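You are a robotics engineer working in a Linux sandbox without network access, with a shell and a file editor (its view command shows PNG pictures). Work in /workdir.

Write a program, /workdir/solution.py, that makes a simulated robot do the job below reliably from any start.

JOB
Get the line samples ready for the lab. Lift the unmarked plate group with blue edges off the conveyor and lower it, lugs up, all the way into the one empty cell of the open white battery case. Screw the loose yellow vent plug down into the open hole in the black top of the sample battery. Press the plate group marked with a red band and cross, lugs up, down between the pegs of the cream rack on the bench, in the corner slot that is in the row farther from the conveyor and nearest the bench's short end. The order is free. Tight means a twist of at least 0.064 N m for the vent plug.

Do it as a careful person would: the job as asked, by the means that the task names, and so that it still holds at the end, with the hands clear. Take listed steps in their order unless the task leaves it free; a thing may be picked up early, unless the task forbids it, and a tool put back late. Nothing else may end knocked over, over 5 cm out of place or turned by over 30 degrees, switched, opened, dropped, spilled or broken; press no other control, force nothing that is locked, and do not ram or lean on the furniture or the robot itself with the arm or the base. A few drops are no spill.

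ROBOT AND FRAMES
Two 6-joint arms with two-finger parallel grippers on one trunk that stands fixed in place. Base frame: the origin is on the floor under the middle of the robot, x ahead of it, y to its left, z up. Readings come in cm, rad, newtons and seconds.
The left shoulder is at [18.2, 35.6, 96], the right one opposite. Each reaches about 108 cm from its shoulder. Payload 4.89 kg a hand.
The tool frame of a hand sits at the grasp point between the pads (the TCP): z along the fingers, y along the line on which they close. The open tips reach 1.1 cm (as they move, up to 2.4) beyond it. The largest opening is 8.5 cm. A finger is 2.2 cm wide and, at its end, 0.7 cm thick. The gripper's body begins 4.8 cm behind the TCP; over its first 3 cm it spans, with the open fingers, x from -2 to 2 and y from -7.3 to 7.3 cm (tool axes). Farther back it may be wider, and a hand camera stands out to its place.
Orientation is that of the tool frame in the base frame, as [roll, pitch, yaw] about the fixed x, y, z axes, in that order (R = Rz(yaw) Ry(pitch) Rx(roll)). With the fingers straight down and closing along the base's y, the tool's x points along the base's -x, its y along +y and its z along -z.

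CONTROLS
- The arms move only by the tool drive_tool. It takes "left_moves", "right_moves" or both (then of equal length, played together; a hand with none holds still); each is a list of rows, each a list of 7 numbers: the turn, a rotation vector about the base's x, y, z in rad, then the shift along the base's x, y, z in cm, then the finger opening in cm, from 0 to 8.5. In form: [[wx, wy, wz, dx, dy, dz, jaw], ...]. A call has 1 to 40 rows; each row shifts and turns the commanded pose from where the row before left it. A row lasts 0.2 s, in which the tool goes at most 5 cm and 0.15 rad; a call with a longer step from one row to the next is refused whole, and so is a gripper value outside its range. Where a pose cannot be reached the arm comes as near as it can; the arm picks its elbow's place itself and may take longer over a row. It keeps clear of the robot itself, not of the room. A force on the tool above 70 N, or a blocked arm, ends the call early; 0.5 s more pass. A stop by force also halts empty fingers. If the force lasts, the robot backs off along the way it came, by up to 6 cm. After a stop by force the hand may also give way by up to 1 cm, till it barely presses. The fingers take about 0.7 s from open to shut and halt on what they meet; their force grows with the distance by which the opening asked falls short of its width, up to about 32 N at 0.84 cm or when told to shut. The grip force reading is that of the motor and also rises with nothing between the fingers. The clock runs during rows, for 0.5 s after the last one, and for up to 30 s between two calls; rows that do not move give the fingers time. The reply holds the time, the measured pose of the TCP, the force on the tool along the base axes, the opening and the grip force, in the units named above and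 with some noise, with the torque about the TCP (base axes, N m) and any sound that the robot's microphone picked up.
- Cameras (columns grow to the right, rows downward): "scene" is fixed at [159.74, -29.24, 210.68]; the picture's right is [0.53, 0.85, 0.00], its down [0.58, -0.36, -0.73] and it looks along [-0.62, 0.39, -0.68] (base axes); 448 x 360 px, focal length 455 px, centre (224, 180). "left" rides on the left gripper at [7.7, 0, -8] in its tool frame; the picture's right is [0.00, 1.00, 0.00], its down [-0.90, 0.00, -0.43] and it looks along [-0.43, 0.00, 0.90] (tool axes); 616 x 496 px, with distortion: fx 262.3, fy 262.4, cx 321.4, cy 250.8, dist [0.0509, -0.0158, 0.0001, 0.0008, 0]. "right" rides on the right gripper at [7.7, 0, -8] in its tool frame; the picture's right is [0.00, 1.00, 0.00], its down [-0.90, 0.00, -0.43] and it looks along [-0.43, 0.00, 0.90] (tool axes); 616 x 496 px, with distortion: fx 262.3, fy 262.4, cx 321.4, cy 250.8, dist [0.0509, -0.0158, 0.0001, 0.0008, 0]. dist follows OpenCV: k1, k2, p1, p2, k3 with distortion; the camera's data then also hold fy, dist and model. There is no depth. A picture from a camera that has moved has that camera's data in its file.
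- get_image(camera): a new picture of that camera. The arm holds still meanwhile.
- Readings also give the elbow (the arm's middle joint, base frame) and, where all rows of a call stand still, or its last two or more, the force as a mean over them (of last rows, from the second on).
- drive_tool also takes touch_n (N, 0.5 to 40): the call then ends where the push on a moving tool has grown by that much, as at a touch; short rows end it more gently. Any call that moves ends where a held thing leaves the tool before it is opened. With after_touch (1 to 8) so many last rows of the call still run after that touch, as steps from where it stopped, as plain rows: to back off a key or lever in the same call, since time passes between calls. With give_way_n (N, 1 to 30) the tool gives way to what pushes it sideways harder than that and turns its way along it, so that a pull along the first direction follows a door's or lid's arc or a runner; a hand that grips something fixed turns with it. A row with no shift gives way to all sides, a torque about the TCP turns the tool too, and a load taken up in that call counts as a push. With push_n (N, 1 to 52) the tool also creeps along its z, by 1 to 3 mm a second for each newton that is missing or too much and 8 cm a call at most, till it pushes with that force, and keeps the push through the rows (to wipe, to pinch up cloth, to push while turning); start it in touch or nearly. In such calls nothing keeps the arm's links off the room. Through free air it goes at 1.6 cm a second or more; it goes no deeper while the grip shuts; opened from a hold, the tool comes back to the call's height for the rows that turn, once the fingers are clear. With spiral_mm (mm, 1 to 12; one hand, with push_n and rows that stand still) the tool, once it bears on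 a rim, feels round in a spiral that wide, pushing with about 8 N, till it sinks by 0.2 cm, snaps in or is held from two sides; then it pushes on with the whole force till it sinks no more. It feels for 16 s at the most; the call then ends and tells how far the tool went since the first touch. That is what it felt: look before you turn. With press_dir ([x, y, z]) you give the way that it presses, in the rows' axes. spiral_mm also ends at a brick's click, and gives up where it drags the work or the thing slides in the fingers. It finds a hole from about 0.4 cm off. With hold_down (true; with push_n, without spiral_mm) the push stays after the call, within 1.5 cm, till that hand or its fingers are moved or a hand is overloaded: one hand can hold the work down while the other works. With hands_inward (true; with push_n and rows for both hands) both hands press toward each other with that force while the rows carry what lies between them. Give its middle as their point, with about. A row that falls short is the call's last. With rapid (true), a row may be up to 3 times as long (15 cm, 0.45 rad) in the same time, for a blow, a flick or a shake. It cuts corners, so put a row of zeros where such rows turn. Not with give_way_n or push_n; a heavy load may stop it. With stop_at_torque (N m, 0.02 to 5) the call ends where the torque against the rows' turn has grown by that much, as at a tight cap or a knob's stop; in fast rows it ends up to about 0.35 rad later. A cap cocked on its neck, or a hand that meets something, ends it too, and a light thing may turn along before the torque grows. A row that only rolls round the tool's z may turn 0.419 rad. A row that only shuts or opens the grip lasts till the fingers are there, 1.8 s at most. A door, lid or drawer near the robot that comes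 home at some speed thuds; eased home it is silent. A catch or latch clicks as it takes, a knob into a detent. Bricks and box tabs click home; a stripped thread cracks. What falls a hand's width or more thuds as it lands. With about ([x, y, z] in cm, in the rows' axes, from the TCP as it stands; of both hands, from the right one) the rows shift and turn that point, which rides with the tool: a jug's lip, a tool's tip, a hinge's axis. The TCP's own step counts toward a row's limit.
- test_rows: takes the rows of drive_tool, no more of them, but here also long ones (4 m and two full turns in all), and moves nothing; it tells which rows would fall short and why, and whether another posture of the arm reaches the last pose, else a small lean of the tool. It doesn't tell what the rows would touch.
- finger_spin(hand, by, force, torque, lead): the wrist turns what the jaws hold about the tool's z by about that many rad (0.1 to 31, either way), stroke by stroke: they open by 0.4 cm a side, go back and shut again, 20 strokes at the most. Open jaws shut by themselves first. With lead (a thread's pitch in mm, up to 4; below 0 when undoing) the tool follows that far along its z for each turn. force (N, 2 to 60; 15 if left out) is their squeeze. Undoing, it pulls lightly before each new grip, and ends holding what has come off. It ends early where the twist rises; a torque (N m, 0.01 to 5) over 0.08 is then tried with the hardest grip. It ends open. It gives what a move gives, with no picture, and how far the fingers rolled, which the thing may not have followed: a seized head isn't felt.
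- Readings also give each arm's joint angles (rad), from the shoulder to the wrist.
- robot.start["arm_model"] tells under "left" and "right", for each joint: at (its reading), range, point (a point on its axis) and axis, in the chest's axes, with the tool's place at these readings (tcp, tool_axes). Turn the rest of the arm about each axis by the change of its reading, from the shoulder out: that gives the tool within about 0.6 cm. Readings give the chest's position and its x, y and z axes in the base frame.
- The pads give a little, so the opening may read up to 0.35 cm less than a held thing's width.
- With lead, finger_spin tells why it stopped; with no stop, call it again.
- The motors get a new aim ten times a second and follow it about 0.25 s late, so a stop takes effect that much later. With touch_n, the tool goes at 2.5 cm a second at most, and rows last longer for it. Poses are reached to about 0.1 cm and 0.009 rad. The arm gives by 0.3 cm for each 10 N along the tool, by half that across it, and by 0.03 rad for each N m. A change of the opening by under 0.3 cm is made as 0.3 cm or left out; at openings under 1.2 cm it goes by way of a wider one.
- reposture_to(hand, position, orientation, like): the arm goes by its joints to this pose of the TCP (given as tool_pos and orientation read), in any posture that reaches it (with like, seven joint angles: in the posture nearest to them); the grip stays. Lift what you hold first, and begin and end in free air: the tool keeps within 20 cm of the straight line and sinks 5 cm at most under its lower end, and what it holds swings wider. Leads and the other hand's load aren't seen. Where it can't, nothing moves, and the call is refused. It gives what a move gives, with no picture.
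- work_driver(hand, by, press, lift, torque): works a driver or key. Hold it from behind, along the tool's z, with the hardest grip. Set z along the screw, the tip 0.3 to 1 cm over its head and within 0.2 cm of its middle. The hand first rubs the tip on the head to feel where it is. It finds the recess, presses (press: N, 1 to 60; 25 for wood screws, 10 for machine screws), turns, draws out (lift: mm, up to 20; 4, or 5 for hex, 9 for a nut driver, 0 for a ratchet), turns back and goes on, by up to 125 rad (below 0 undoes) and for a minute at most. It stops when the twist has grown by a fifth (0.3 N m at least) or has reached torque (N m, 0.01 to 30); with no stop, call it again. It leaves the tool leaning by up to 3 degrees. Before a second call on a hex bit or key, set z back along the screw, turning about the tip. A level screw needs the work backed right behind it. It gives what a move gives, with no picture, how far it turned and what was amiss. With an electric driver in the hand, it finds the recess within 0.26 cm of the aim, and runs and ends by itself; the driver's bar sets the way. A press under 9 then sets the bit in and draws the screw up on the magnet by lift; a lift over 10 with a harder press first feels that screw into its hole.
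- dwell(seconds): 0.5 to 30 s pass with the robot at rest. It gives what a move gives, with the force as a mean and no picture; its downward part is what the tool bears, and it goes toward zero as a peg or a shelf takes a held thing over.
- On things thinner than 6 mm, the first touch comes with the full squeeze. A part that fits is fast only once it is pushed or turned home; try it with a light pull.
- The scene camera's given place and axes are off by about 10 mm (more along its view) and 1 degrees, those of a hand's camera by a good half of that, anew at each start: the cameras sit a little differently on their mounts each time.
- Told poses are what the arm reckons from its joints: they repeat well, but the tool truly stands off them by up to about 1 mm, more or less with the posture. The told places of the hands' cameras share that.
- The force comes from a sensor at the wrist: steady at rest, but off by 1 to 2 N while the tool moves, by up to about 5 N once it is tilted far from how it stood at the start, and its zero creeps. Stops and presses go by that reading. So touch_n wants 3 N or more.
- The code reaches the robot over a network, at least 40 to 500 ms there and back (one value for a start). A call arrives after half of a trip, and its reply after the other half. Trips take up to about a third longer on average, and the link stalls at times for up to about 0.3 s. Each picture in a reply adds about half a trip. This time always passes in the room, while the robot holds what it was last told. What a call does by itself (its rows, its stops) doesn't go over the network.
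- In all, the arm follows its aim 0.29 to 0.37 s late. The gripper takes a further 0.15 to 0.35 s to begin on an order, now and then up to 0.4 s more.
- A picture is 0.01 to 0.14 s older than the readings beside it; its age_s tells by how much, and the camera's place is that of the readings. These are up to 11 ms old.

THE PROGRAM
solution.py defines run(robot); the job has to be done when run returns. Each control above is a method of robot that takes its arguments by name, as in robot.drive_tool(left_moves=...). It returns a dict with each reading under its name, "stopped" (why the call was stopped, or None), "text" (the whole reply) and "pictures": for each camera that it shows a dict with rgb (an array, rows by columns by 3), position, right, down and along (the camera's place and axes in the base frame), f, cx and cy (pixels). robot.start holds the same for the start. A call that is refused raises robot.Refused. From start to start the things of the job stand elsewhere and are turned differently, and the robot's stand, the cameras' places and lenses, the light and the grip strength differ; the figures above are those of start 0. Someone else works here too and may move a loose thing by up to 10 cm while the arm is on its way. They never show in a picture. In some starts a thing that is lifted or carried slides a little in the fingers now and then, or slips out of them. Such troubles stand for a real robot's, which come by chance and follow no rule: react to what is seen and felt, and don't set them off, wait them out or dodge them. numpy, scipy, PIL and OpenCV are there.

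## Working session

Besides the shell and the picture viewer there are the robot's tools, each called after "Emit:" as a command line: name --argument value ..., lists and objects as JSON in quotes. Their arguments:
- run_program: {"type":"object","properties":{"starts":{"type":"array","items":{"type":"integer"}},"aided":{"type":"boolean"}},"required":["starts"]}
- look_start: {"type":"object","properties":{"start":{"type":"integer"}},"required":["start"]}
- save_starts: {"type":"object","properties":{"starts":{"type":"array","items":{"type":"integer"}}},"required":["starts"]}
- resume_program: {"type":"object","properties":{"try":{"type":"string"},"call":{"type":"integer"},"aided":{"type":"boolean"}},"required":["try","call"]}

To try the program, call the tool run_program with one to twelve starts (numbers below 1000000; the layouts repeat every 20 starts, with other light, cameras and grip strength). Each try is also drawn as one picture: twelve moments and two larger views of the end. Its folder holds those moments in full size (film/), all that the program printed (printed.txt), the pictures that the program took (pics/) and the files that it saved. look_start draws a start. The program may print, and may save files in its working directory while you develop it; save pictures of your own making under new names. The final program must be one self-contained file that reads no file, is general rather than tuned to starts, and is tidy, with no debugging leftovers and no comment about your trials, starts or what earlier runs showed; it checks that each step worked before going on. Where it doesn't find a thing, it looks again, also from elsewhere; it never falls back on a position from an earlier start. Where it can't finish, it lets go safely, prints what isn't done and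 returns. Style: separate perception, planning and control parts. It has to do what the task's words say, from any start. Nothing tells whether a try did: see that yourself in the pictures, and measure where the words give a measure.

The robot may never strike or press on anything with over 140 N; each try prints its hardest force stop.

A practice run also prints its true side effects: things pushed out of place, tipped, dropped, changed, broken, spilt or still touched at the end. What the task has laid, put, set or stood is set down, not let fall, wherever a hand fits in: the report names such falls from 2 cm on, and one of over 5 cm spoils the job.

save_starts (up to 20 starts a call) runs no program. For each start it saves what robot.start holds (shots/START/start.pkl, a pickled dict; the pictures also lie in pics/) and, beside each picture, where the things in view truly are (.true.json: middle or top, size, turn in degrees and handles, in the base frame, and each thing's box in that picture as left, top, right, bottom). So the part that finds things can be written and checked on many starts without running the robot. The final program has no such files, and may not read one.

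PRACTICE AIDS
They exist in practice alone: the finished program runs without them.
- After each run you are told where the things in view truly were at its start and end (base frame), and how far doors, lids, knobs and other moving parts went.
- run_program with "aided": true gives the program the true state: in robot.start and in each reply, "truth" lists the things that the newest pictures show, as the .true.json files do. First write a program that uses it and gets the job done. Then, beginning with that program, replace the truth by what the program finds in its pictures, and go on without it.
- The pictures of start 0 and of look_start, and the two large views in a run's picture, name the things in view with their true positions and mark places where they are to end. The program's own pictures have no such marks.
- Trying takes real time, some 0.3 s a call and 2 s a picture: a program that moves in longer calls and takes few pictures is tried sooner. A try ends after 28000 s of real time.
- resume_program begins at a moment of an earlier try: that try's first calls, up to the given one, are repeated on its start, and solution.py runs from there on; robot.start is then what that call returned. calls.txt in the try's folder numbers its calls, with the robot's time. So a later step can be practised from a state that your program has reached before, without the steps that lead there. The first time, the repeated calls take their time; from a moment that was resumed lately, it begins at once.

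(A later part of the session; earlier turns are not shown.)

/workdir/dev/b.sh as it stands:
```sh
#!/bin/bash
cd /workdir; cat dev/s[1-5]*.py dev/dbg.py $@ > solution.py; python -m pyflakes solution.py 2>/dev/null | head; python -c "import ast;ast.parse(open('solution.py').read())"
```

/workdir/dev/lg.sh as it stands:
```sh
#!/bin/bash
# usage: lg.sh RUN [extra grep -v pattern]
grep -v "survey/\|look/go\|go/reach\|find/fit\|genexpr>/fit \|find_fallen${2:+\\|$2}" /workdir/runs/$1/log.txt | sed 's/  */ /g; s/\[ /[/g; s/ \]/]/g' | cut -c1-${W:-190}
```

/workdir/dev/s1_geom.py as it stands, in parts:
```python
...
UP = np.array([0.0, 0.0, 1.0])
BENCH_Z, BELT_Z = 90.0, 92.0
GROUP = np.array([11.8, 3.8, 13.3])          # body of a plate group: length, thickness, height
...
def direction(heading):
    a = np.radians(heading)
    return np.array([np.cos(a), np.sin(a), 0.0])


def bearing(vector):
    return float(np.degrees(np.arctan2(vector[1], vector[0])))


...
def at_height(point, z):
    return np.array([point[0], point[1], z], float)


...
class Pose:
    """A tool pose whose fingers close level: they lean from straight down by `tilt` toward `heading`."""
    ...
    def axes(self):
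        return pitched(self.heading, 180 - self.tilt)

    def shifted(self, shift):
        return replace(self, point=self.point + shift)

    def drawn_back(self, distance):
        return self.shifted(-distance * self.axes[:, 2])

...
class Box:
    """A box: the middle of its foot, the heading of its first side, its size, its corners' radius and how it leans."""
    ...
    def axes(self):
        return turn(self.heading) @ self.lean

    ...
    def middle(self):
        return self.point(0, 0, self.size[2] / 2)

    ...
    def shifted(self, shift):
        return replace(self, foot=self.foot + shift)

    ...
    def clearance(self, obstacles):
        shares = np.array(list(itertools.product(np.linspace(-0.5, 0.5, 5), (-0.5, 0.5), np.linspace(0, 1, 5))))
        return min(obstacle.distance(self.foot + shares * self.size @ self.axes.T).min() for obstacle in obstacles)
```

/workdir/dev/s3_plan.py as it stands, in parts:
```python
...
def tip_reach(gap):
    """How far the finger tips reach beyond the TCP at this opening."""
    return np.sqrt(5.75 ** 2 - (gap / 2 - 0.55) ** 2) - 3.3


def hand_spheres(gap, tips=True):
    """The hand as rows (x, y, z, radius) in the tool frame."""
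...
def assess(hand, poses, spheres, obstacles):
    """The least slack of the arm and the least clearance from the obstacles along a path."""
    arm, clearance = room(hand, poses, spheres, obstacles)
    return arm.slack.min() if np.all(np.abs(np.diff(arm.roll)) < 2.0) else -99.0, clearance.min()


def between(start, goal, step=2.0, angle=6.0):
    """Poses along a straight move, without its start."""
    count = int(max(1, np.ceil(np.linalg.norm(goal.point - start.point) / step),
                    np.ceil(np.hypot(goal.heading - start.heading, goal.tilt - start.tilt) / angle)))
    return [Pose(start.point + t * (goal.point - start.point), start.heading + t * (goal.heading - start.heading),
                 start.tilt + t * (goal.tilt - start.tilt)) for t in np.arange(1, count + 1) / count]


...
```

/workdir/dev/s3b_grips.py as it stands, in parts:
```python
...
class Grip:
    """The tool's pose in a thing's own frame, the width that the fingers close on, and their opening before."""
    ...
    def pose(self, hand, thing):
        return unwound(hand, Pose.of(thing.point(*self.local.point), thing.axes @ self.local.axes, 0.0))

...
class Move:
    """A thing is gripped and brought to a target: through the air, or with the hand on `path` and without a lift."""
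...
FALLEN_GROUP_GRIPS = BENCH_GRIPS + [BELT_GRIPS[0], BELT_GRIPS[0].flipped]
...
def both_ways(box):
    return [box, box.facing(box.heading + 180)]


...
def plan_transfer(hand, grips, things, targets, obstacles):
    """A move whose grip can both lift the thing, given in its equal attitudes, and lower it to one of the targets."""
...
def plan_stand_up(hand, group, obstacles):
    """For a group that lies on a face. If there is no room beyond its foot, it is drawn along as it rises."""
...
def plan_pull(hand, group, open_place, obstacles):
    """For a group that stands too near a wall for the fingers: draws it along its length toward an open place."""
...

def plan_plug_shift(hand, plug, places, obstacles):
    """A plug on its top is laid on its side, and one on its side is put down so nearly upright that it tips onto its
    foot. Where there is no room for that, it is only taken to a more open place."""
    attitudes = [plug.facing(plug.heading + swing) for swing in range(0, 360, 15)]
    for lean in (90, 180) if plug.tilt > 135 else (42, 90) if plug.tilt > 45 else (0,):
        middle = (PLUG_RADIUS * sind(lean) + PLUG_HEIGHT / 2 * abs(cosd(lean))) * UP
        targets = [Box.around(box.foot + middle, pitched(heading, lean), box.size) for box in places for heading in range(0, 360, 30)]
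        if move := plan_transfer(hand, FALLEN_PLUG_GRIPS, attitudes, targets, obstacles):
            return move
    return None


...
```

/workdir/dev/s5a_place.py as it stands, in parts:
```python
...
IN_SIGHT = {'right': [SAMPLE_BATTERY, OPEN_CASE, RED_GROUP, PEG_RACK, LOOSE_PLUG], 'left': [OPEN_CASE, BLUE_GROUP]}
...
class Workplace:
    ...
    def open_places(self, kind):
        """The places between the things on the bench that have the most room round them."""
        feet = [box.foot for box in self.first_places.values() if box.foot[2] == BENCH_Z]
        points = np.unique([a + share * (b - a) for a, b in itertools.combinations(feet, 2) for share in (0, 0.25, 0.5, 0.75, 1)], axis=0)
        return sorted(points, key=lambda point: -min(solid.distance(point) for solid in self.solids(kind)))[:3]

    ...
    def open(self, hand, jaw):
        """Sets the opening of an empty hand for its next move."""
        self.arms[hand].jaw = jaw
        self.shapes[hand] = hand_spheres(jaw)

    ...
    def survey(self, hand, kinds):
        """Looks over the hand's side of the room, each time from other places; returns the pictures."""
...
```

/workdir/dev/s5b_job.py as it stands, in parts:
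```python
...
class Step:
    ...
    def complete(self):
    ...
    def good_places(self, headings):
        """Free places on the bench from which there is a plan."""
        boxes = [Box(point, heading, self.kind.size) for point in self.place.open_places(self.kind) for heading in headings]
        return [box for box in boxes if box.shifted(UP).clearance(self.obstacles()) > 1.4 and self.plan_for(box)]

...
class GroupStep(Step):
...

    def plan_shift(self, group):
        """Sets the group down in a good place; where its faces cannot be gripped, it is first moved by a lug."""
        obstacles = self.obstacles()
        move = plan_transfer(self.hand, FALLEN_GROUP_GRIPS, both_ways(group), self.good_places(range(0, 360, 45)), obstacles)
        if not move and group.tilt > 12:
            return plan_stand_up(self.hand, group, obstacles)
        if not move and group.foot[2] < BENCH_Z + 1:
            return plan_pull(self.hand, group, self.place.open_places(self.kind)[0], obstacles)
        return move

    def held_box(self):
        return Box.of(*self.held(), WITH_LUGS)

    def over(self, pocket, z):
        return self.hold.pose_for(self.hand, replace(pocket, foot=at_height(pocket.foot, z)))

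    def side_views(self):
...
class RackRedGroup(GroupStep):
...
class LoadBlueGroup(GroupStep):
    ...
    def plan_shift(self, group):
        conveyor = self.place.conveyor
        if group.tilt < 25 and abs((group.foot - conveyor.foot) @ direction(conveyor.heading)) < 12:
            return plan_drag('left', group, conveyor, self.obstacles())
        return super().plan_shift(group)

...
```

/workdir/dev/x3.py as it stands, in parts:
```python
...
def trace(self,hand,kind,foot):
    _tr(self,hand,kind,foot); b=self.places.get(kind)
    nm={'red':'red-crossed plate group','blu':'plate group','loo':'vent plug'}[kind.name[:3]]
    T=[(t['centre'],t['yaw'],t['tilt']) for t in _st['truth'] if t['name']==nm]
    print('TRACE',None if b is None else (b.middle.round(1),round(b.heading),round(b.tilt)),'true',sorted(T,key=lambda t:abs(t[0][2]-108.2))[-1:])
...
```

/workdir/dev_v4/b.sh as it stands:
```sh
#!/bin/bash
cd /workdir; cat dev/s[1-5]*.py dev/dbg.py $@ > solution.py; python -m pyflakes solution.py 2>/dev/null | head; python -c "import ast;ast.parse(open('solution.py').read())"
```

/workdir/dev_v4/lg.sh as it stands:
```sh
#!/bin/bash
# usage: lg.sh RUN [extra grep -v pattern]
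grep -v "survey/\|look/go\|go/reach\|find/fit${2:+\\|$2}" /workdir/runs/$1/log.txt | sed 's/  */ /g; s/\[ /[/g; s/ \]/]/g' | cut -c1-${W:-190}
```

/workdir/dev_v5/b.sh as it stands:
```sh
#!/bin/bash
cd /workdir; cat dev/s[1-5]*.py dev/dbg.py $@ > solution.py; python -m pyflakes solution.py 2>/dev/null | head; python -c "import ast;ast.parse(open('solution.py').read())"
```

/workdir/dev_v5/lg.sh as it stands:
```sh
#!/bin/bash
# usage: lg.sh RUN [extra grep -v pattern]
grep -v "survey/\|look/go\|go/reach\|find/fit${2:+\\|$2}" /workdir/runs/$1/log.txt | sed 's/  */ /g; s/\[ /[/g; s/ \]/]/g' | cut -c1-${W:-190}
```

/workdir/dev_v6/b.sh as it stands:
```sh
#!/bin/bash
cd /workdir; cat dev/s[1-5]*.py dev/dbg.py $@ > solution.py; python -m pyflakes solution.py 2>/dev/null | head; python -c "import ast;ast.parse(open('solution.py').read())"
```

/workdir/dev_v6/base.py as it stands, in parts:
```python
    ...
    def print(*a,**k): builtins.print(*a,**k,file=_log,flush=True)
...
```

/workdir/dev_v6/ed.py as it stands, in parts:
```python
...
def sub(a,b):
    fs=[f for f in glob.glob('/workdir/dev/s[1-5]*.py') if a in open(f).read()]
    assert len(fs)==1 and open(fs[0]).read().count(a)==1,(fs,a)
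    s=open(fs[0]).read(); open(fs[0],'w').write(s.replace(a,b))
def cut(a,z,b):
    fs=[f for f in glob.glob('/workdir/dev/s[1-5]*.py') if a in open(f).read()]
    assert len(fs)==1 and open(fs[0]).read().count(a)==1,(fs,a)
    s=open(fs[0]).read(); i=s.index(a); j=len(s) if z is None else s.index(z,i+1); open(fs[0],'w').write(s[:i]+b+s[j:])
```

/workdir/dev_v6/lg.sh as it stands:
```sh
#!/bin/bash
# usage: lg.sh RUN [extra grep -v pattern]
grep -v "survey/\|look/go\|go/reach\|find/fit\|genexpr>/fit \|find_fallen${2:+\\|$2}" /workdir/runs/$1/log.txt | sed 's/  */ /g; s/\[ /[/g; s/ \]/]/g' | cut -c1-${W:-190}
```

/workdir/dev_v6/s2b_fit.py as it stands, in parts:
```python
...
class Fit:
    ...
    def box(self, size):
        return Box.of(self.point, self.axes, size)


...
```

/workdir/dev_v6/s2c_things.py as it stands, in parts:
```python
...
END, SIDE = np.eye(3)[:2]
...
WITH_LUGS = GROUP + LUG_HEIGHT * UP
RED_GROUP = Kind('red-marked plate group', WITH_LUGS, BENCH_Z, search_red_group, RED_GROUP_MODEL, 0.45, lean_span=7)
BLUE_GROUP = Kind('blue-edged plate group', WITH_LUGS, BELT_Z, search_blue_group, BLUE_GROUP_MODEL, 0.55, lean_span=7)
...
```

```bash
cd /workdir; cat dev/t42.py; cat dev/x3.py; cat dev/ed.py; ls -la --time-style=full-iso runs/032_start84 runs/032_start98 runs/033_start98 runs/034_start98 | grep -i "log.txt\|film.png\|:$"
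```

```text
# logical coverage of the rescue
exec(open('dev/t20.py').read().split("if __name__")[0])
exec(''.join(open(f).read() for f in sorted(glob.glob('dev/s[45]*.py'))))
from multiprocessing import Pool
from collections import Counter
class R:
    start={}
for h,P in PARKED.items(): R.start.update({h+'_tool_pos':P.point,h+'_orientation':Rotation.from_matrix(P.axes).as_euler('xyz'),h+'_finger_gap':8.5})
def world(s):
    L=layout(s); W=Workplace(R)
    for k,n in((SAMPLE_BATTERY,'bat'),(OPEN_CASE,'case'),(RED_GROUP,'red'),(PEG_RACK,'rack'),(LOOSE_PLUG,'plug'),(BLUE_GROUP,'blue')): W.note(k,L[n])
    return L,W
def chain(step,box):
    o=[]
    for _ in range(4):
        step.place.note(step.kind,box); box=step.place.places[step.kind]
        if p:=step.plan_for(box): return o+['ok'+('N' if getattr(p,'grip',None) and p.grip.opening<7 else '')]
        m=step.plan_shift(box)
        if not m: return o+['STUCK']
        o.append('aside' if not m.path else 'stand' if box.tilt>12 else 'pull'); box=m.target
        if step.kind is LOOSE_PLUG and box.tilt<45: box=Box(at_height(box.foot,90),0,box.size)
    return o+['LOOP']
FLAT=np.array([[1,0,0],[0,0,-1],[0,1,0]])
def one(s):
    rng=np.random.default_rng(s); L,W=world(s); res=[]; mode=sys.argv[1]
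    if mode.startswith('plug'): st=ScrewInPlug(W); st.vent=CELL_X[0]
    elif mode.startswith('blue'): W.note(LOOSE_PLUG,None); W.note(RED_GROUP,L['slot']); st=LoadBlueGroup(W)
    else: W.note(LOOSE_PLUG,None); st=RackRedGroup(W); st.slot=L['slot']
    while len(res)<int(sys.argv[2]):
        if mode.startswith('plug'):
            c=L['plug'].foot+at_height(rng.normal(0,5,3),0); h=rng.uniform(0,360)
            b={'plugup':Box(c,h,LOOSE_PLUG.size),'plugside':Box.around(c+1.35*UP,pitched(h,90),LOOSE_PLUG.size),'plugdown':Box.around(c+.8*UP,turn(h)*[1,-1,-1],LOOSE_PLUG.size)}[mode]
        else:
            u=rng.uniform(-36,2); c=at_height(L['slot'].foot+u*U+(rng.uniform(3,13) if u>-22 else rng.uniform(3,27))*V,90)
            if mode.startswith('blue'): c=at_height(L['case'].foot+rng.uniform(-10,25)*U+rng.uniform(8,20)*V,90)
            b={'up':Box(c,45+rng.normal(0,10),WITH_LUGS),'flat':Box.around(c+1.9*UP,turn(45+rng.choice([0,180])+rng.normal(0,20))@FLAT,WITH_LUGS),'end':Box.around(c+5.9*UP,turn(45+rng.choice([0,180])+rng.normal(0,10))@pitched(0,90),WITH_LUGS)}[mode.replace('blue','')]
        if b.clearance(st.obstacles())<.2: continue
        t=time.time(); r=chain(st,b); res.append((s,round(float((c-L['slot'].foot)@U)),round(float((c-L['slot'].foot)@V)),round(bearing(b.axes[:,2]) if b.tilt>20 else b.heading),' '.join(r),round(time.time()-t)))
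    return res
if __name__=='__main__':
    with Pool(2) as p: A=sum(p.map(one,range(20),1),[])
    print(Counter(a[4] for a in A),'max time',max(a[5] for a in A)); print([a[:4] for a in A if 'ok' not in a[4]])


# injected drops (practice only)
_rng=np.random.default_rng(); _done=set(); DROP=('red','loo')
_carry=Step.carry
def carry(self,goal):
    k=self.kind.name[:3]
    if k in DROP and k not in _done:
        _done.add(k); a=self.arm; p=self.place
        if k=='loo':
            C=[unwound('right',Pose(self.way_up[0].point+z*UP+at_height(_rng.normal(0,2,3),0),h,t)) for z in (2,3,4) for h in range(0,360,15) for t in (80,-80)]
            C=[c for c in C if min(assess('right',[c],hand_spheres(6),self.obstacles()))>.6]; low=C[_rng.integers(min(len(C),6))]
            p.go('right',low); a.grip(6.0); a.shift(2*UP); a.grip(0)
        else:
            way=route(self.hand,a.pose,unwound(self.hand,goal),p.shapes[self.hand],p.obstacles(self.hand,self.kind),True)
            P=along([a.pose]+way,2.5,6); n=max(2,int(len(P)*(_rng.uniform(.55,1) if k=='blu' else _rng.uniform(.1,.7))))
            pts,ax=stacked([a.pose]+P[:n]); turns=Rotation.from_matrix(ax[1:]@ax[:-1].transpose(0,2,1)).as_rotvec()
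            rows=np.c_[turns,np.diff(pts,axis=0),np.zeros(n)]
            roll=_rng.choice([-1,1])*.1*direction(P[n-1].heading)*ROLL
            rows=np.vstack([rows,[[*roll,0,0,0,0]]*3])
            for f in range(0,len(rows),40): a.call('drive_tool',**{self.hand+'_moves':rows[f:f+40].tolist()})
            a.grip(6.0); a.shift(3*UP); a.grip(0); a.drive(np.array([-roll]*3),np.zeros((3,3)))
        print('DROP',k,self.held()[0].round(1)); raise Trouble('dropped')
    _carry(self,goal)
ROLL=1.6
Step.carry=carry
_tr=Workplace.trace
def trace(self,hand,kind,foot):
    _tr(self,hand,kind,foot); b=self.places.get(kind)
    nm={'red':'red-crossed plate group','blu':'plate group','loo':'vent plug'}[kind.name[:3]]
    T=[(t['centre'],t['yaw'],t['tilt']) for t in _st['truth'] if t['name']==nm]
    print('TRACE',None if b is None else (b.middle.round(1),round(b.heading),round(b.tilt)),'true',sorted(T,key=lambda t:abs(t[0][2]-108.2))[-1:])
Workplace.trace=trace
_sh=Step.shift
def shift(self,m):
    print('SHIFT',self.kind.name[:3],'path' if m.path else 'air','tilt %.0f->%.0f'%(m.thing.tilt,m.target.tilt),m.thing.middle.round(),m.target.middle.round(),'grip',m.grip.local.heading,m.grip.local.tilt,m.grip.opening); _sh(self,m)
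Step.shift=shift
LoadBlueGroup.complete=lambda self:True
import glob
def sub(a,b):
    fs=[f for f in glob.glob('/workdir/dev/s[1-5]*.py') if a in open(f).read()]
    assert len(fs)==1 and open(fs[0]).read().count(a)==1,(fs,a)
    s=open(fs[0]).read(); open(fs[0],'w').write(s.replace(a,b))
def cut(a,z,b):
    fs=[f for f in glob.glob('/workdir/dev/s[1-5]*.py') if a in open(f).read()]
    assert len(fs)==1 and open(fs[0]).read().count(a)==1,(fs,a)
    s=open(fs[0]).read(); i=s.index(a); j=len(s) if z is None else s.index(z,i+1); open(fs[0],'w').write(s[:i]+b+s[j:])
runs/032_start84:
-rw-r--r--  1 agent agent  1503443 1970-01-01 00:00:00.000000000 +0000 film.png
-rw-r--r--  1 agent agent    20332 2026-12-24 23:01:48.079313133 +0000 log.txt
runs/032_start98:
-rw-r--r--  1 agent agent  1485626 1970-01-01 00:00:00.000000000 +0000 film.png
-rw-r--r--  1 agent agent    34370 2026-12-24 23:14:46.783278162 +0000 log.txt
runs/033_start98:
-rw-r--r--  1 agent agent  1400008 1970-01-01 00:00:00.000000000 +0000 film.png
-rw-r--r--  1 agent agent    14282 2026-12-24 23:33:44.991227046 +0000 log.txt
runs/034_start98:
-rw-r--r--  1 agent agent  1262682 1970-01-01 00:00:00.000000000 +0000 film.png
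-rw-r--r--  1 agent agent    15527 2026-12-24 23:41:24.495206410 +0000 log.txt
```

```bash
cd /workdir; cp -r dev dev_v7; cat > /tmp/e.py <<'E'
exec(open('/workdir/dev/ed.py').read())
sub('''def plan_plug_shift(''','''def plan_push(hand, group, obstacles, good):
    """For a group that lies in a corner: the shut fingers push it at an edge until its place is `good`."""
    plates, least = replace(group, size=GROUP), min(group.clearance(obstacles), 0.3) - 0.2
    edges = [(side * direction(bearing(group.axes[:, k])), GROUP[k] / 2) for k in (0, 2) for side in (1, -1) if abs(group.axes[2, k]) < 0.2]
    for way, (line, half) in itertools.product((4, 8, 12, 16), edges):
        if min(group.shifted(d * line).clearance(obstacles) for d in range(0, way + 1, 2)) < least:
            continue
        edge = Box(at_height(plates.middle - half * line, BENCH_Z + 2.5), bearing(line), GROUP)
        for tilt, heading, gap in itertools.product((0, 15, 30, 45), range(0, 360, 90), (1.6, 2.3)):
            grip = Grip(Pose(-gap * END, heading, tilt).drawn_back(tip_reach(0)), 0, 0)
            first = grip.pose(hand, edge)
            path = between(first, first.shifted((way + gap - 1) * line))
            if min(*assess(hand, between(first.shifted(7 * UP), first), hand_spheres(0), obstacles + [plates]),
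                   *assess(hand, path + [path[-1].shifted(5 * UP)], hand_spheres(0), obstacles)) > 0.3:
                if good(group.shifted(way * line)):
                    return Move(edge, grip, group.shifted(way * line), path)
                break
    return None


def plan_plug_shift(''')
cut('''    def plan_shift(self, group):
        """Sets the group down''','''    def held_box(self):''','''    def plan_shift(self, group):
        """Sets the group down in a good place. Where its faces cannot be gripped, it is first moved by a lug or pushed."""
        obstacles, places = self.obstacles(), self.good_places(range(0, 360, 45))

        def by_grip(box):
            return (plan_transfer(self.hand, FALLEN_GROUP_GRIPS, both_ways(box), places, obstacles)
                    or box.tilt > 12 and plan_stand_up(self.hand, box, obstacles))

        move = by_grip(group)
        if move or min(group.foot[2], group.middle[2] - 4) > BENCH_Z + 2.5:
            return move
        if group.tilt > 12:
            return plan_push(self.hand, group, obstacles, by_grip)
        return plan_pull(self.hand, group, self.place.open_places(self.kind)[0], obstacles)

''')
E
python /tmp/e.py; sed -i "s/o.append('aside' if not m.path else /o.append('aside' if not m.path else 'push' if m.grip.opening==0 else /" dev/t42.py; export OMP_NUM_THREADS=1; time python dev/t42.py flat 5
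```

```text
Counter({'stand ok': 82, 'push stand ok': 10, 'stand pull ok': 3, 'stand STUCK': 3, 'STUCK': 2}) max time 21
[(6, -16, 6, 110), (6, -20, 8, 146), (8, -19, 6, 112), (15, -26, 8, 151), (17, -25, 18, 143)]
real	7m33.125s
user	14m38.413s
sys	0m0.182s
```

```bash
cd /workdir; cat > dev/x4.py <<'E'

def _r(robot):
    place = Workplace(robot)
    place.survey('right', IN_SIGHT['right'])
    place.first_places[BLUE_GROUP] = Box(np.array([111,50.6,92]),45,WITH_LUGS)
    place.trace('right', RED_GROUP, np.array([68.7,-12.6,99.]))
    print(RackRedGroup(place).complete())
E
dev/b.sh dev/x4.py
```

```text
(no output)
```

Emit:
resume_program --try "032_start98" --call 87 --aided true

```text
start 98: the program ran to its end; ended at 536 s after 125 calls; force stops 0; side effects: none; picture: runs/035_start98/film.png
truly, at the start (base frame, cm): plate group middle [111.0, 50.6, 99.5], turned 45.0 degrees; dry sample battery middle [79.5, -39.8, 99.6], turned -135.0 degrees; red-crossed plate group middle [51.9, -0.4, 97.5], turned 45.0 degrees; fourth rack slot top [86.3, -5.0, 90.8], turned 45.0 degrees
truly, at the end (base frame, cm): plate group middle [111.0, 50.6, 99.5], turned 45.0 degrees; dry sample battery middle [79.6, -39.9, 99.6], turned -135.0 degrees; red-crossed plate group middle [86.2, -4.9, 98.3], turned 45.0 degrees; fourth rack slot top [86.3, -5.0, 90.8], turned 45.0 degrees; vent plug middle [73.1, -30.3, 108.2], turned 91.0 degrees; vent plug middle [76.3, -33.5, 108.2], turned -135.0 degrees; vent plug middle [79.5, -36.7, 108.2], turned -135.0 degrees; white plate group middle [70.1, 7.8, 97.9], turned 135.0 degrees; vent plug middle [82.7, -39.9, 108.2], turned -135.0 degrees; white plate group middle [73.3, 11.0, 97.9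], turned 135.0 degrees; white plate group middle [76.5, 14.2, 97.9], turned 135.0 degrees; vent plug middle [85.9, -43.1, 108.2], turned -135.0 degrees; empty battery case middle [78.1, 15.8, 98.0], turned 135.0 degrees; white plate group middle [82.9, 20.6, 97.9], turned 135.0 degrees; vent plug middle [89.2, -46.4, 108.2], turned -135.0 degrees; white plate group middle [86.1, 23.8, 97.9], turned 135.0 degrees
truly, parts that move: top bench drawer slides from 0 (shut) to 380 (open) mm: 0 at the start, 0 to 0 on the way, 0 at the end
Trying to press the red-marked plate group into the rack: the fingers met something on their way to the red-marked plate group.
Trying to press the red-marked plate group into the rack: the fingers met something on their way to the red-marked plate group.
Trying to press the red-marked plate group into the rack: the right hand stopped in row 20 (right hand): the held thing left the tool; the commanded pose is now the measured one.
True
```

```bash
cd /workdir; W=200 dev/lg.sh 035_start98 | grep -v "^ \[" | head -60
```

```text
 fit refit/fit [11, 12] [101.43 -5.66 90.] 45.3 pitch -0.0 moved [-0.04 0.02 0.] 0.48/0.33/316 
 fit refit/fit [13, 14] [65.05 -12.65 92.04] -138.3 pitch 0.0 moved [0.07 0.35 0.02] 0.57/0.30/248 ERR red-cross [0.02 -0.08 -0.31] -0.3 tilt 90
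 fit confirm/fit [15] [65.08 -12.72 91.74] -137.6 pitch 1.2 moved [0.03 0.31 0.07] 0.59/0.49/93 ERR red-cross [-0.05 -0.06 -0.24] 0.4 tilt 90
#34 308 r take/meets/shift [75.94 -22.98 95.43] -138/30.2 F [-0.1 0.7 0.6] T [-0.1 -0.05 0.07] g 0.0 34.6 {'touch_n': 6} TOUCH
#35 309 r take/meets/shift [75.95 -23. 95.37] -138/30.2 F [-0.1 0.8 0.3] T [-0.14 -0.02 0.08] g 0.0 34.6 {'touch_n': 6} TOUCH
PRINT Trying to press the red-marked plate group into the rack: the fingers met something on their way to the red-marked plate group.
#36 311 r _r/recover/grip [75.94 -23.01 95.38] -138/30.2 F [-0.1 0.7 0.1] T [-0.12 0. 0.07] g 0.0 34.2 
#37 313 r recover/let_go/grip [75.94 -23.01 95.38] -138/30.2 F [-0.1 0.5 0.4] T [-0.09 -0.03 0.06] g 0.0 34.5 
#38 314 r let_go/back_off/move [75.81 -22.88 99.58] -138/30.2 F [-0.4 1.4 0.7] T [-0.19 -0.07 0.14] g 0.0 34.2 
 fit refit/fit [16, 17] [65.03 -12.62 91.89] -138.3 pitch 0.6 moved [0. 0.15 -0.03] 0.56/0.40/232 ERR red-cross [-0.05 0.01 -0.28] -0.3 tilt 90
 fit confirm/fit [18] [65. -12.7 91.7] -137.6 pitch 1.0 moved [0.07 0.19 0.03] 0.60/0.49/93 ERR red-cross [-0.08 0.01 -0.24] 0.4 tilt 90
#46 336 r take/meets/shift [75.89 -22.93 95.37] -138/30.0 F [0.4 0.7 1.] T [-0.06 -0.01 0.07] g 0.0 34.2 {'touch_n': 6} TOUCH
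#47 337 r take/meets/shift [75.91 -22.94 95.25] -138/30.0 F [0.2 0.7 0.6] T [-0.09 -0.02 0.09] g 0.0 34.0 {'touch_n': 6} TOUCH
PRINT Trying to press the red-marked plate group into the rack: the fingers met something on their way to the red-marked plate group.
#48 339 r _r/recover/grip [75.9 -22.94 95.27] -138/30.0 F [0.5 0.5 1.1] T [-0.04 0. 0.05] g 0.0 34.3 
#49 341 r recover/let_go/grip [75.9 -22.94 95.27] -138/30.0 F [0.2 0.6 0.8] T [-0.06 -0.02 0.07] g 0.0 35.0 
#50 342 r let_go/back_off/move [75.88 -22.93 99.63] -138/29.5 F [-0.4 0.3 -0.2] T [-0.08 -0.04 0.07] g 0.0 34.6 
 fit refit/fit [19, 20] [65.35 -13.09 92.17] -138.1 pitch -1.5 moved [0.09 -0.28 0.56] 0.56/0.47/233 ERR red-cross [0.07 -0.21 0.36] -0.1 tilt 90
 fit confirm/fit [21] [65.6 -12.98 92.11] 41.5 pitch -2.0 moved [0.26 -0.07 0.08] 0.63/0.51/92 ERR red-cross [0.16 0.14 0.44] -0.5 tilt 90
#58 365 r take/meets/shift [76.2 -23.37 94.62] -138/30.0 F [0. 0.6 0.8] T [-0.06 -0.04 0.09] g 0.0 34.6 {'touch_n': 6} 
#59 367 r shift/take/grip [76.2 -23.37 94.62] -138/30.0 F [0.1 0.6 0.8] T [-0.07 -0.03 0.1] g 0.0 34.6 
#60 369 r prepare/shift/move [73.33 -20.12 94.61] -138/30.0 F [3.2 -3.2 1.5] T [-0.12 -0.02 0.14] g 0.0 35.0 {'touch_n': 30} 
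#61 371 r shift/let_go/grip [73.29 -20.09 94.61] -138/30.0 F [3.2 -1.9 0.3] T [-0.12 -0.06 0.13] g 0.0 34.8 
#62 373 r let_go/back_off/move [73.19 -19.97 99.59] -138/30.1 F [0.1 0.9 0.] T [-0.15 0.03 0.09] g 0.0 34.8 
 fit refit/fit [22, 23] [62.6 -10.04 92.14] 42.2 pitch 3.0 moved [-0.03 -0.03 -0.38] 0.57/0.51/248 ERR red-cross [-0.05 0.23 0.28] 0.2 tilt 90
 fit confirm/fit [24] [62.58 -9.96 91.97] 42.2 pitch 1.8 moved [0.04 -0.17 -0.07] 0.67/0.54/106 ERR red-cross [-0. 0.09 0.21] 0.2 tilt 90
#70 393 r take/meets/shift [76.33 -18.68 93.28] 132/15.4 F [0.7 0.9 -0.6] T [-0.11 0.11 0.05] g 3.0 0.0 {'touch_n': 6} 
#71 396 r shift/take/grip [76.31 -18.7 93.29] 132/15.4 F [-1.1 0.3 -0.2] T [-0.11 0.06 0.08] g 1.2 43.0 
#72 402 r prepare/shift/move [71.81 -12.8 104.34] 132/-13.8 F [-0.5 -0.6 1.1] T [0.09 -0.03 0.04] g 0.0 34.6 {'touch_n': 30} stopped in row 20 (right hand): the held thing left the tool; the commanded
PRINT Trying to press the red-marked plate group into the rack: the right hand stopped in row 20 (right hand): the held thing left the tool; the commanded pose is now the measured one.
#73 403 r _r/recover/grip [71.8 -12.81 104.31] 132/-13.8 F [-0.6 -0.2 1.1] T [0.05 -0.04 0.05] g 0.0 34.5 
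#74 406 r recover/let_go/grip [71.8 -12.81 104.31] 132/-13.8 F [-0.7 -0.1 1.1] T [0.03 -0.06 0.04] g 3.0 0.0 
 fit refit/fit [25, 26] [61.57 -8.4 92.08] 44.0 pitch 2.1 moved [0.4 -0.05 -1.89] 0.57/0.43/246 ERR red-cross [0.05 0.17 0.39] -0.0 tilt 90
 fit refit/fit [33, 34] [61.43 -8.36 92.07] -135.9 pitch -0.5 moved [-0.02 0.5 0.26] 0.55/0.51/247 ERR red-cross [-0.01 -0.09 0.26] 0.1 tilt 90
 fit confirm/fit [35] [61.13 -7.86 91.89] -136.3 pitch -1.3 moved [-0.13 0.17 -0.57] 0.73/0.58/81 ERR red-cross [-0.07 0.05 -0.31] -0.3 tilt 90
#97 468 r take/meets/shift [75.43 -16.51 93.25] -46/-15.4 F [0.6 0.8 0.] T [-0.1 0.09 0.05] g 3.04 0.0 {'touch_n': 6} 
#98 470 r shift/take/grip [75.41 -16.53 93.26] -46/-15.6 F [-1. 0.2 0.] T [-0.1 -0.03 0.] g 1.2 42.4 
#99 481 r prepare/shift/move [63.51 -4.02 106.95] -46/35.4 F [-2.6 -3.7 2.3] T [0.14 0.09 0.11] g 1.2 42.6 {'touch_n': 30} 
#100 482 r prepare/shift/move [62.82 -3.27 106.89] -46/37.7 F [1.1 -4.3 3.7] T [0. 0.06 0.1] g 1.2 43.0 {'touch_n': 30} 
#101 485 r shift/let_go/grip [62.89 -3.39 106.88] -46/37.3 F [0.4 -1.6 1.3] T [0.2 0.12 0.11] g 2.96 0.1 
#102 487 r let_go/back_off/move [62.69 -3.14 111.62] -46/38.0 F [-0.3 -1.6 1.6] T [0.21 0.06 0.14] g 2.96 0.1 
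 fit refit/fit [36, 37] [60.06 -6.72 90.08] 44.1 pitch 0.2 moved [0.09 0.33 -0.08] 0.75/0.64/272 ERR red-cross [-0.02 0.01 0.13] 0.1 tilt 0
 fit confirm/fit [38] [60.17 -6.61 89.95] 44.7 pitch -0.5 moved [0.16 -0. -0.14] 0.61/0.60/136 ERR red-cross [0.05 0.01 -0.] 0.7 tilt 0
#109 502 r take/meets/shift [60.3 -6.47 101.07] 44/19.6 F [-0.1 0.7 -0.6] T [-0.09 -0.03 -0.04] g 6.95 0.2 {'touch_n': 6} 
#110 504 r work/take/grip [60.31 -6.47 101.11] 44/19.7 F [-2.1 -1.5 0.3] T [0.33 -0.12 0.08] g 3.84 42.4 
#111 507 r work/lift/move [60.33 -6.49 110.57] 44/19.7 F [0.4 0.8 -12.2] T [-0.08 0.05 -0.02] g 3.8 42.4 
 fit fit_held/<genexpr> [39] [81.13 -0.12 99.24] 45.4 pitch -0.2 moved [-0. -0.03 -0.37] 0.58/0.00/162 
 fit fit_held/<genexpr> [39] [81.16 -0.08 98.27] 45.4 pitch -0.5 moved [0.04 -0.03 -0.33] 0.60/0.00/176 ERR red-cross [0.01 -0.02 2.12] 0.4 tilt 0
 fit fit_held/<genexpr> [39] [81.16 -0.08 96.3] 45.4 pitch -0.5 moved [0.03 -0.03 -1.3] 0.71/0.57/186 ERR red-cross [-0.01 -0.02 0.15] 0.4 tilt 0
 fit fit_held/<genexpr> [39] [81.16 -0.08 96.3] 45.4 pitch -0.5 moved [0.04 -0.03 -0.3] 0.72/0.56/186 ERR red-cross [-0. -0.02 0.15] 0.4 tilt 0
#115 514 r cross_pegs/reach/move [81.55 0.16 110.67] 45/19.4 F [0.5 0. -12.3] T [0.05 0.02 0.01] g 3.8 42.6 
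#116 517 r cross_pegs/meets/shift [86.46 -4.71 110.66] 45/19.5 F [0. 0. -13.] T [0.02 -0.06 -0.01] g 3.8 42.7 {'touch_n': 4} 
#117 518 r enter/reach/move [86.52 -4.76 110.65] 45/19.3 F [-0.4 0.4 -12.6] T [-0.03 -0.09 -0.04] g 3.8 42.7 
#118 521 r enter/meets/shift [86.52 -4.75 107.91] 45/19.3 F [0.3 0. -11.7] T [0.01 0.03 -0.01] g 3.8 42.5 {'touch_n': 3.5} 
#119 524 r _r/work/shift [86.43 -4.74 105.27] 45/19.7 F [-0.2 0. -7.4] T [0.05 -0.17 -0.01] g 3.8 42.7 {'touch_n': 20} TOUCH
#120 526 r work/let_go/grip [86.45 -4.72 105.32] 45/19.6 F [0.5 0.6 -0.2] T [-0.08 0.06 -0.01] g 6.09 0.0 
#121 529 r let_go/back_off/move [86.53 -4.78 113.13] 45/19.6 F [0.6 0.3 -0.7] T [-0.02 0.05 -0.01] g 6.09 0.1 
 fit _r/check [40, 41] [86.25 -4.89 90.82] 45.3 pitch -0.0 moved [0.11 0.07 0.02] 0.69/0.60/314 ERR red-cross [0.04 -0.03 0.07] 0.3 tilt 0
PRINT True
```

```bash
cd /workdir; cat > /tmp/e.py <<'E'
exec(open('/workdir/dev/ed.py').read())
sub("range(0, 360, 90), (1.6, 2.3)):","range(0, 360, 90), (3.0, 2.5, 2.0)):")
E
python /tmp/e.py; cat dev/s2a_cam.py dev/s2b_fit.py
```

```text
# ======================================================================================================
# Perception: pictures and camera mounts
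# ======================================================================================================

class View:
    """One picture of a hand camera, with the camera's place corrected by the measured mount."""

    def __init__(self, picture, gap):
        self.rgb = np.ascontiguousarray(picture['rgb'], np.uint8)
        self.told_place = np.array(picture['position'], float)
        self.told_axes = Rotation.from_matrix(
            np.array([picture['right'], picture['down'], picture['along']]).T).as_matrix()
        self.lens = np.array([[picture['f'], 0, picture['cx'] - 0.5],
                              [0, picture.get('fy', picture['f']), picture['cy'] - 0.5], [0, 0, 1]])
        self.distortion = np.array(picture.get('dist', np.zeros(5)), float)
        self.free = free_of_fingers(self.rgb.shape[:2], gap)
        self.layers = {}
        self.mount(np.zeros(6))

    def mount(self, error):
        self.axes = self.told_axes @ Rotation.from_rotvec(error[:3]).as_matrix()
        self.place = self.told_place + self.told_axes @ error[3:]

    def normalised(self, pixels):
        flat = cv2.undistortPoints(np.asarray(pixels, float).reshape(-1, 1, 2), self.lens, self.distortion)
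        return np.c_[flat.reshape(-1, 2), np.ones(len(flat))]

    def project(self, points):
        """Pixels of points; what lies behind or far beside the camera comes out far off the picture."""
        q = (points - self.place) @ self.axes
        x = q[..., :2] / np.maximum(q[..., 2:], 0.4 * np.linalg.norm(q[..., :2], axis=-1, keepdims=True) + 1e-6)
        k1, k2, p1, p2, k3 = self.distortion
        a, b = x[..., :1], x[..., 1:]
        r2 = np.minimum(a * a + b * b, 2.6)
        x = x * (1 + r2 * (k1 + r2 * (k2 + r2 * k3))) + np.concatenate(
            [2 * p1 * a * b + p2 * (r2 + 2 * a * a), p1 * (r2 + 2 * b * b) + 2 * p2 * a * b], -1)
        return x * np.diag(self.lens)[:2] + self.lens[:2, 2]

    def sees(self, pixels):
        return sample(self.free, pixels) > 254

    def layer(self, name):
        """The picture reduced to one quality, such as its lightness or how yellow it is."""
        if name not in self.layers:
            self.layers[name] = LAYERS[name](*cv2.split(self.balanced)).astype(np.float32)
        return self.layers[name]

    @cached_property
    def balanced(self):
        """Colours from 0 to about 1, with the light surfaces made grey."""
        rgb = cv2.GaussianBlur(self.rgb.astype(np.float32), (0, 0), 0.7)
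        pixels = rgb[self.free > 0][::7]
        high, low = pixels.max(1), pixels.min(1)
        plain = pixels[(low > 0.6 * high) & (high < 248) & (high > 70)]
        white = np.median(plain / plain.mean(1, keepdims=True), 0) if len(plain) > 200 else np.ones(3)
        return (rgb / white / np.clip(np.percentile(high, 90), 140, 240)).astype(np.float32)

    @cached_property
    def features(self):
        grey = cv2.createCLAHE(2.0, (4, 4)).apply(cv2.cvtColor(self.rgb, cv2.COLOR_RGB2GRAY))
        finder = cv2.SIFT_create(1500, contrastThreshold=0.015, enable_precise_upscale=True)
        points, marks = finder.detectAndCompute(grey, cv2.erode(self.free, np.ones((15, 15), np.uint8)))
        if len(points) < 2:
            return np.zeros((0, 3)), np.zeros(0), np.zeros((0, 128))
        return (self.normalised([p.pt for p in points]), np.array([p.size for p in points]),
                np.sqrt(marks / marks.sum(1, keepdims=True)))


def relief(image, operation, width):
    return cv2.morphologyEx(image, operation, cv2.getStructuringElement(cv2.MORPH_ELLIPSE, (width, width)))


LAYERS = {
    'light': lambda r, g, b: (r + g + b) / 3,
    'dark': lambda r, g, b: 1 - (r + g + b) / 3,
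    'black': lambda r, g, b: np.clip((0.55 - np.maximum(np.maximum(r, g), b)) / 0.15, 0, 1),
    'light lines': lambda r, g, b: np.clip(relief((r + g + b) / 3, cv2.MORPH_TOPHAT, 9) / 0.15, 0, 1),
    'dark spots': lambda r, g, b: np.clip(relief((r + g + b) / 3, cv2.MORPH_BLACKHAT, 25) / 0.25, 0, 1),
    'yellow': lambda r, g, b: np.clip(3.6 * (np.minimum(1.1 * r, g) - b - 1.2 * np.maximum(r - g, 0)) / (r + 0.1) - 0.25, 0, 1),
    'red': lambda r, g, b: np.clip(2.5 * (r - np.maximum(g, b) - np.maximum(g - b, 0)) / (r + 0.1) - 0.2, 0, 1),
    'violet': lambda r, g, b: np.clip((0.95 * b - np.maximum(r, g) - 3 * np.maximum(g - r - 0.03 * b, 0)) / 0.18, 0, 1),
}


def sample(image, pixels):
    """Values of an image at pixels of any array shape; zero outside it."""
    flat = np.asarray(pixels, np.float32).reshape(-1, 2)
    rows = np.resize(flat, (len(flat) // 1024 + 1, 1024, 2)) if len(flat) else np.zeros((1, 1, 2), np.float32)
    return cv2.remap(image, rows, None, cv2.INTER_LINEAR).reshape(-1)[:len(flat)].reshape(np.shape(pixels)[:-1])


def free_of_fingers(shape, gap):
    """Mask of the part of a hand camera's picture that the fingers do not cover."""
    mask = np.full(shape, 255, np.uint8)
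    share = np.clip(gap / 8.5, 0, 1)
    shut = np.array([(-4, 276), (38, 276), (62, 342), (125, 360), (330, 492), (330, 500), (-4, 500)])
    wide = np.array([(84, 292), (130, 292), (176, 352), (240, 376), (330, 392), (330, 500), (104, 500)])
    outline = shut + share * (wide - shut)
    for side in (-1, 1):
        cv2.fillPoly(mask, [np.round(outline * [side, 1] + [320, 0]).astype(np.int32)], 0)
    mask[425:] = 0
    mask[[0, 1]] = mask[:, [0, 1, -2, -1]] = 0
    return cv2.erode(mask, np.ones((13, 13), np.uint8))


def off_epipolar(a, b, in_a, in_b):
    """How far, in pixels, pairs of image points are from showing one point in space."""
    base = b.place - a.place
    line_a = np.cross(in_b @ b.axes.T, base) @ a.axes
    line_b = np.cross(base, in_a @ a.axes.T) @ b.axes
    norm = np.sqrt((line_a[:, :2] ** 2).sum(1) + (line_b[:, :2] ** 2).sum(1) + 1e-9)
    return (line_b * in_b).sum(1) / norm * a.lens[0, 0]


def matches(a, b):
    (rays_a, size_a, marks_a), (rays_b, size_b, marks_b) = a.features, b.features
    if not len(rays_a) or not len(rays_b) or np.linalg.norm(a.place - b.place) < 3:
        return None
    likeness = marks_a @ marks_b.T
    i, j = np.arange(len(rays_a)), likeness.argmax(1)
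    best, mutual = likeness[i, j], likeness.argmax(0)[j] == i
    likeness[i, j] = 0
    good = mutual & (1 - best < 0.64 * (1 - likeness.max(1)))
    good &= np.abs(off_epipolar(a, b, rays_a[i], rays_b[j])) < 15
    i, j = i[good], j[good]
    return a, b, rays_a[i], rays_b[j], 1 / np.hypot(1, (size_a[i] + size_b[j]) / 12)


class Camera:
    """A hand camera. It learns how it sits on its mount from features that several of its pictures share."""
    SPREAD = np.array([0.01, 0.01, 0.01, 0.5, 0.5, 0.5])

    def __init__(self):
        self.error = np.zeros(6)

    def calibrate(self, views):
        pairs = [pair for pair in itertools.starmap(matches, itertools.combinations(views, 2)) if pair and len(pair[2]) > 5]

        def misfit(error):
            for view in views:
                view.mount(error)
            return np.concatenate([off_epipolar(*pair[:4]) * pair[4] for pair in pairs] + [0.3 * error / self.SPREAD])

        for tolerance in (3.0, 1.0, 0.3):
            self.error = least_squares(misfit, self.error, loss='cauchy', f_scale=tolerance, x_scale=self.SPREAD).x
        misfit(self.error)


# ======================================================================================================
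# Perception: finding things from above, and fitting their edges
# ======================================================================================================

class Ground:
    """A patch of the room seen from above, onto which the pictures are laid at a given height."""
    CELL = 0.25

    def __init__(self, views, low=(15, -80), high=(135, 90)):
        self.views, self.low = views, np.array(low, float)
        self.grid = np.stack(np.meshgrid(*(np.arange(a, b, self.CELL) for a, b in zip(low, high))), -1)

    def evidence(self, layer, *levels):
        """How well the pictures agree that a quality is there; what few pictures see counts for less."""
        total, count = np.zeros((2, *self.grid.shape[:2]), np.float32)
        for view, z in itertools.product(self.views, levels):
            points = np.dstack([self.grid, np.full(self.grid.shape[:2], z)])
            pixels = view.project(points)
            seen = view.sees(pixels) & (np.linalg.norm(points - view.place, axis=-1) < 75)
            total += seen * np.sqrt(sample(view.layer(layer), pixels).clip(0))
            count += seen
        return (total / (count + 0.3 * len(levels))) ** 2

    def stencil(self, patches, heading, radius):
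        """Patches (x, y, length, width, weight) as a kernel; each weight is spread over its patch."""
        n = int(radius / self.CELL) + 1
        local = np.stack(np.meshgrid(*[np.arange(-n, n + 1) * self.CELL] * 2), -1) @ turn(heading)[:2, :2]
        kernel = np.zeros(local.shape[:2], np.float32)
        for x, y, length, width, weight in patches:
            inside = np.clip((np.array([length, width]) / 2 - np.abs(local - [x, y])) / self.CELL + 0.5, 0, 1).prod(-1)
            kernel += weight * inside / inside.sum()
        return kernel

    def search(self, clues, headings, count=3, apart=3.0):
        """The best places (score, point, heading) for clues, which are pairs of an evidence map and patches."""
        radius = max(np.hypot(abs(x) + a / 2, abs(y) + b / 2) for _, patches in clues for x, y, a, b, _ in patches)
        best, angle = np.full((2, *self.grid.shape[:2]), -9.0)
        for heading in headings:
            score = sum(cv2.filter2D(image, -1, self.stencil(patches, heading, radius), borderType=cv2.BORDER_CONSTANT)
                        for image, patches in clues)
            angle[score > best] = heading
            best = np.maximum(best, score)
        places = []
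        for _ in range(count):
            peak = np.unravel_index(best.argmax(), best.shape)
            places.append((float(best[peak]), self.grid[peak], float(angle[peak])))
            best[np.linalg.norm(self.grid - self.grid[peak], axis=-1) < apart] = -9.0
        return places


@dataclass
class Edges:
    """Sample points on edges of a thing, in its own frame, that show as a step or a line in one layer."""
    layer: str
    points: np.ndarray
    tangents: np.ndarray
    inward: np.ndarray      # toward the side where the layer is high
    faces: np.ndarray       # two normals: the edge shows where the first faces the camera and the second does not
    line_width: float = 0.0


def edges(layer, segments, spacing=0.5, line_width=0.0):
    """Edges from segments (start, end, inward, shown face, hidden face)."""
    rows = []
    for a, b, *rest in (np.array(segment, float) for segment in segments):
        count = max(1, int(np.linalg.norm(b - a) / spacing))
        rows += [[a + (b - a) * (k + 0.5) / count, (b - a) / np.linalg.norm(b - a), *rest] for k in range(count)]
    rows = np.array(rows)
    return Edges(layer, rows[:, 0], rows[:, 1], rows[:, 2], rows[:, 3:], line_width)


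def mirrored(segments):
    """The segments with their mirror images in x and y."""
    return [np.array(segment) * [x, y, 1] for segment in segments for x in (-1, 1) for y in (-1, 1)]


def box_outline(low, high, keep):
    """The edges of a box whose shown and hidden face `keep` accepts."""
    corners, segments = np.array([low, high], float), []
    for (i, j), first, second in itertools.product(itertools.permutations(range(3), 2), (0, 1), (0, 1)):
        a, b = corners.copy()
        a[i] = b[i] = corners[first, i]
        a[j] = b[j] = corners[second, j]
        faces = (2 * first - 1) * np.eye(3)[i], (2 * second - 1) * np.eye(3)[j]
        if keep(*faces):
            segments.append((a, b, -faces[0] - faces[1], *faces))
    return segments


def painted(corners):
    """The edges of a convex patch on a level face."""
    corners = np.array(corners, float)
    return [(a, b, corners.mean(0) - (a + b) / 2, UP, -UP) for a, b in zip(corners, np.roll(corners, -1, 0))]


def rectangle(length, width, z):
    return [(x * length / 2, y * width / 2, z) for x, y in ((-1, -1), (1, -1), (1, 1), (-1, 1))]


def cylinder_outline(x, y, radius, height, foot=0.0):
    segments = []
    for angle, (z, cap) in itertools.product(range(0, 360, 15), ((foot, -UP), (foot + height, UP))):
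        out, across = direction(angle), 0.1 * direction(angle + 90)
        middle = np.array([x, y, z]) + radius * out
        segments += [(middle - across, middle + across, -out - cap, *faces) for faces in ((out, cap), (cap, out))]
    return segments


@dataclass
class Fit:
    point: np.ndarray
    axes: np.ndarray
    score: float            # near 1 where the edges that should show do so, near 0 where none does
    weakest: float          # the same for the part of the model that agrees least
    samples: int

    def box(self, size):
        return Box.of(self.point, self.axes, size)


PROFILE = np.linspace(-1, 1, 81)


def nudged(point, axes, step, pivot):
    """A pose after a step (x, y, z, and turns about x, y, z in degrees) in its own frame."""
    turned = axes @ Rotation.from_rotvec(step[3:], degrees=True).as_matrix()
    return point + axes @ step[:3] + (axes - turned) @ pivot, turned


def probe(view, part, point, axes, spans, pivot, screens):
    """Edge strength across each visible sample, and how far along that profile a step of the pose moves it."""
    world = point + part.points @ axes.T
    toward = view.place - world
    distance = np.linalg.norm(toward, axis=1)
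    facing = np.einsum('nkj,nj->nk', part.faces @ axes.T, toward) / distance[:, None]
    flat = (part.faces[:, 0] == -part.faces[:, 1]).all(1)
    pixels = view.project(world)
    shown = (facing[:, 0] > 0.25 * flat) & (facing[:, 1] < 0) & view.sees(pixels) & (distance < 70)
    for screen in screens:
        sight = world[:, None] + toward[:, None] * np.linspace(0.04, 0.9, 16)[:, None]
        shown &= screen.distance(sight.reshape(-1, 3)).reshape(len(world), -1).min(1) > 0
    if not shown.any():
        return None
    local, world, pixels, scale = part.points[shown], world[shown], pixels[shown], view.lens[0, 0] / distance[shown]
    run = view.project(world + 0.05 * part.tangents[shown] @ axes.T) - pixels
    run /= np.linalg.norm(run, axis=1, keepdims=True) + 1e-9
    across = run[:, ::-1] * [1, -1]
    across *= np.sign(((view.project(world + 0.05 * part.inward[shown] @ axes.T) - pixels) * across).sum(1))[:, None]
    moves = np.zeros((len(world), 6))
    for k in np.flatnonzero(spans):
        moved, turned = nudged(point, axes, 0.01 * np.eye(6)[k], pivot)
        moves[:, k] = ((view.project(moved + local @ turned.T) - pixels) * across).sum(1) / 0.01
    extent = np.maximum(np.abs(moves) @ spans, 4.0)
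    blur = np.maximum(np.maximum(extent / 14, 1.0), 0.04 * scale)

    def values(offset):
        centres = pixels[:, None] + (PROFILE * extent[:, None] + offset[:, None])[..., None] * across[:, None]
        spread = (0.12 * scale).clip(1.0, 4.0)[:, None, None] * run[:, None]
        return sum(sample(view.layer(part.layer), centres + k * spread) for k in (-1, 0, 1)) / 3

    if part.line_width:
        half = np.maximum(part.line_width * scale, 1.5 * blur)
        strength = values(0 * half) - (values(half) + values(-half)) / 2
    else:
        strength = (values(blur) - values(-blur) + values(0.5 * blur) - values(-0.5 * blur)) / 1.5
    strength = strength.clip(0) * view.sees(pixels[:, None] + (PROFILE * extent[:, None])[..., None] * across[:, None])
    strength /= strength.max(1, keepdims=True) + 0.04
    return strength, moves / extent[:, None], np.sqrt(scale / 10).clip(0.5, 1.3)


def fit_edges(views, model, point, axes, spans, screens=(), finest=0.04):
    """Moves a model, by up to about `spans`, to where its edges agree best with the pictures."""
    spans = np.array(spans, float)
    free, pivot = np.flatnonzero(spans), 0.7 * max(part.points[:, 2].max() for part in model) * UP
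    ticks = np.linspace(-1, 1, 9 if len(free) < 4 else 7 if len(free) < 5 else 5)
    steps = np.zeros((len(ticks) ** len(free), 6))
    steps[:, free] = list(itertools.product(ticks, repeat=len(free)))
    while True:
        found = [(*seen, np.full(len(seen[0]), k)) for view in views for k, part in enumerate(model)
                 if (seen := probe(view, part, point, axes, spans, pivot, screens))]
        if not found:
            return Fit(point, axes, 0.0, 0.0, 0)
        strength, moves, weight, part = (np.concatenate(column) for column in zip(*found))
        index = ((moves * spans).astype(np.float32) @ steps.T.astype(np.float32) * 40 + 40.5).astype(np.intp)
        agreement = np.take_along_axis(strength, index, 1)
        scores = weight @ agreement / weight.sum() - 0.002 * (steps ** 2).sum(1)
        best = scores.argmax()
        point, axes = nudged(point, axes, steps[best] * spans, pivot)
        if spans[:3].max() < 4 * finest:
            weakest = min(agreement[part == k, best].mean() for k in set(part))
            return Fit(point, axes, float(scores[best]), float(weakest), len(weight))
        spans = spans * 0.5
```

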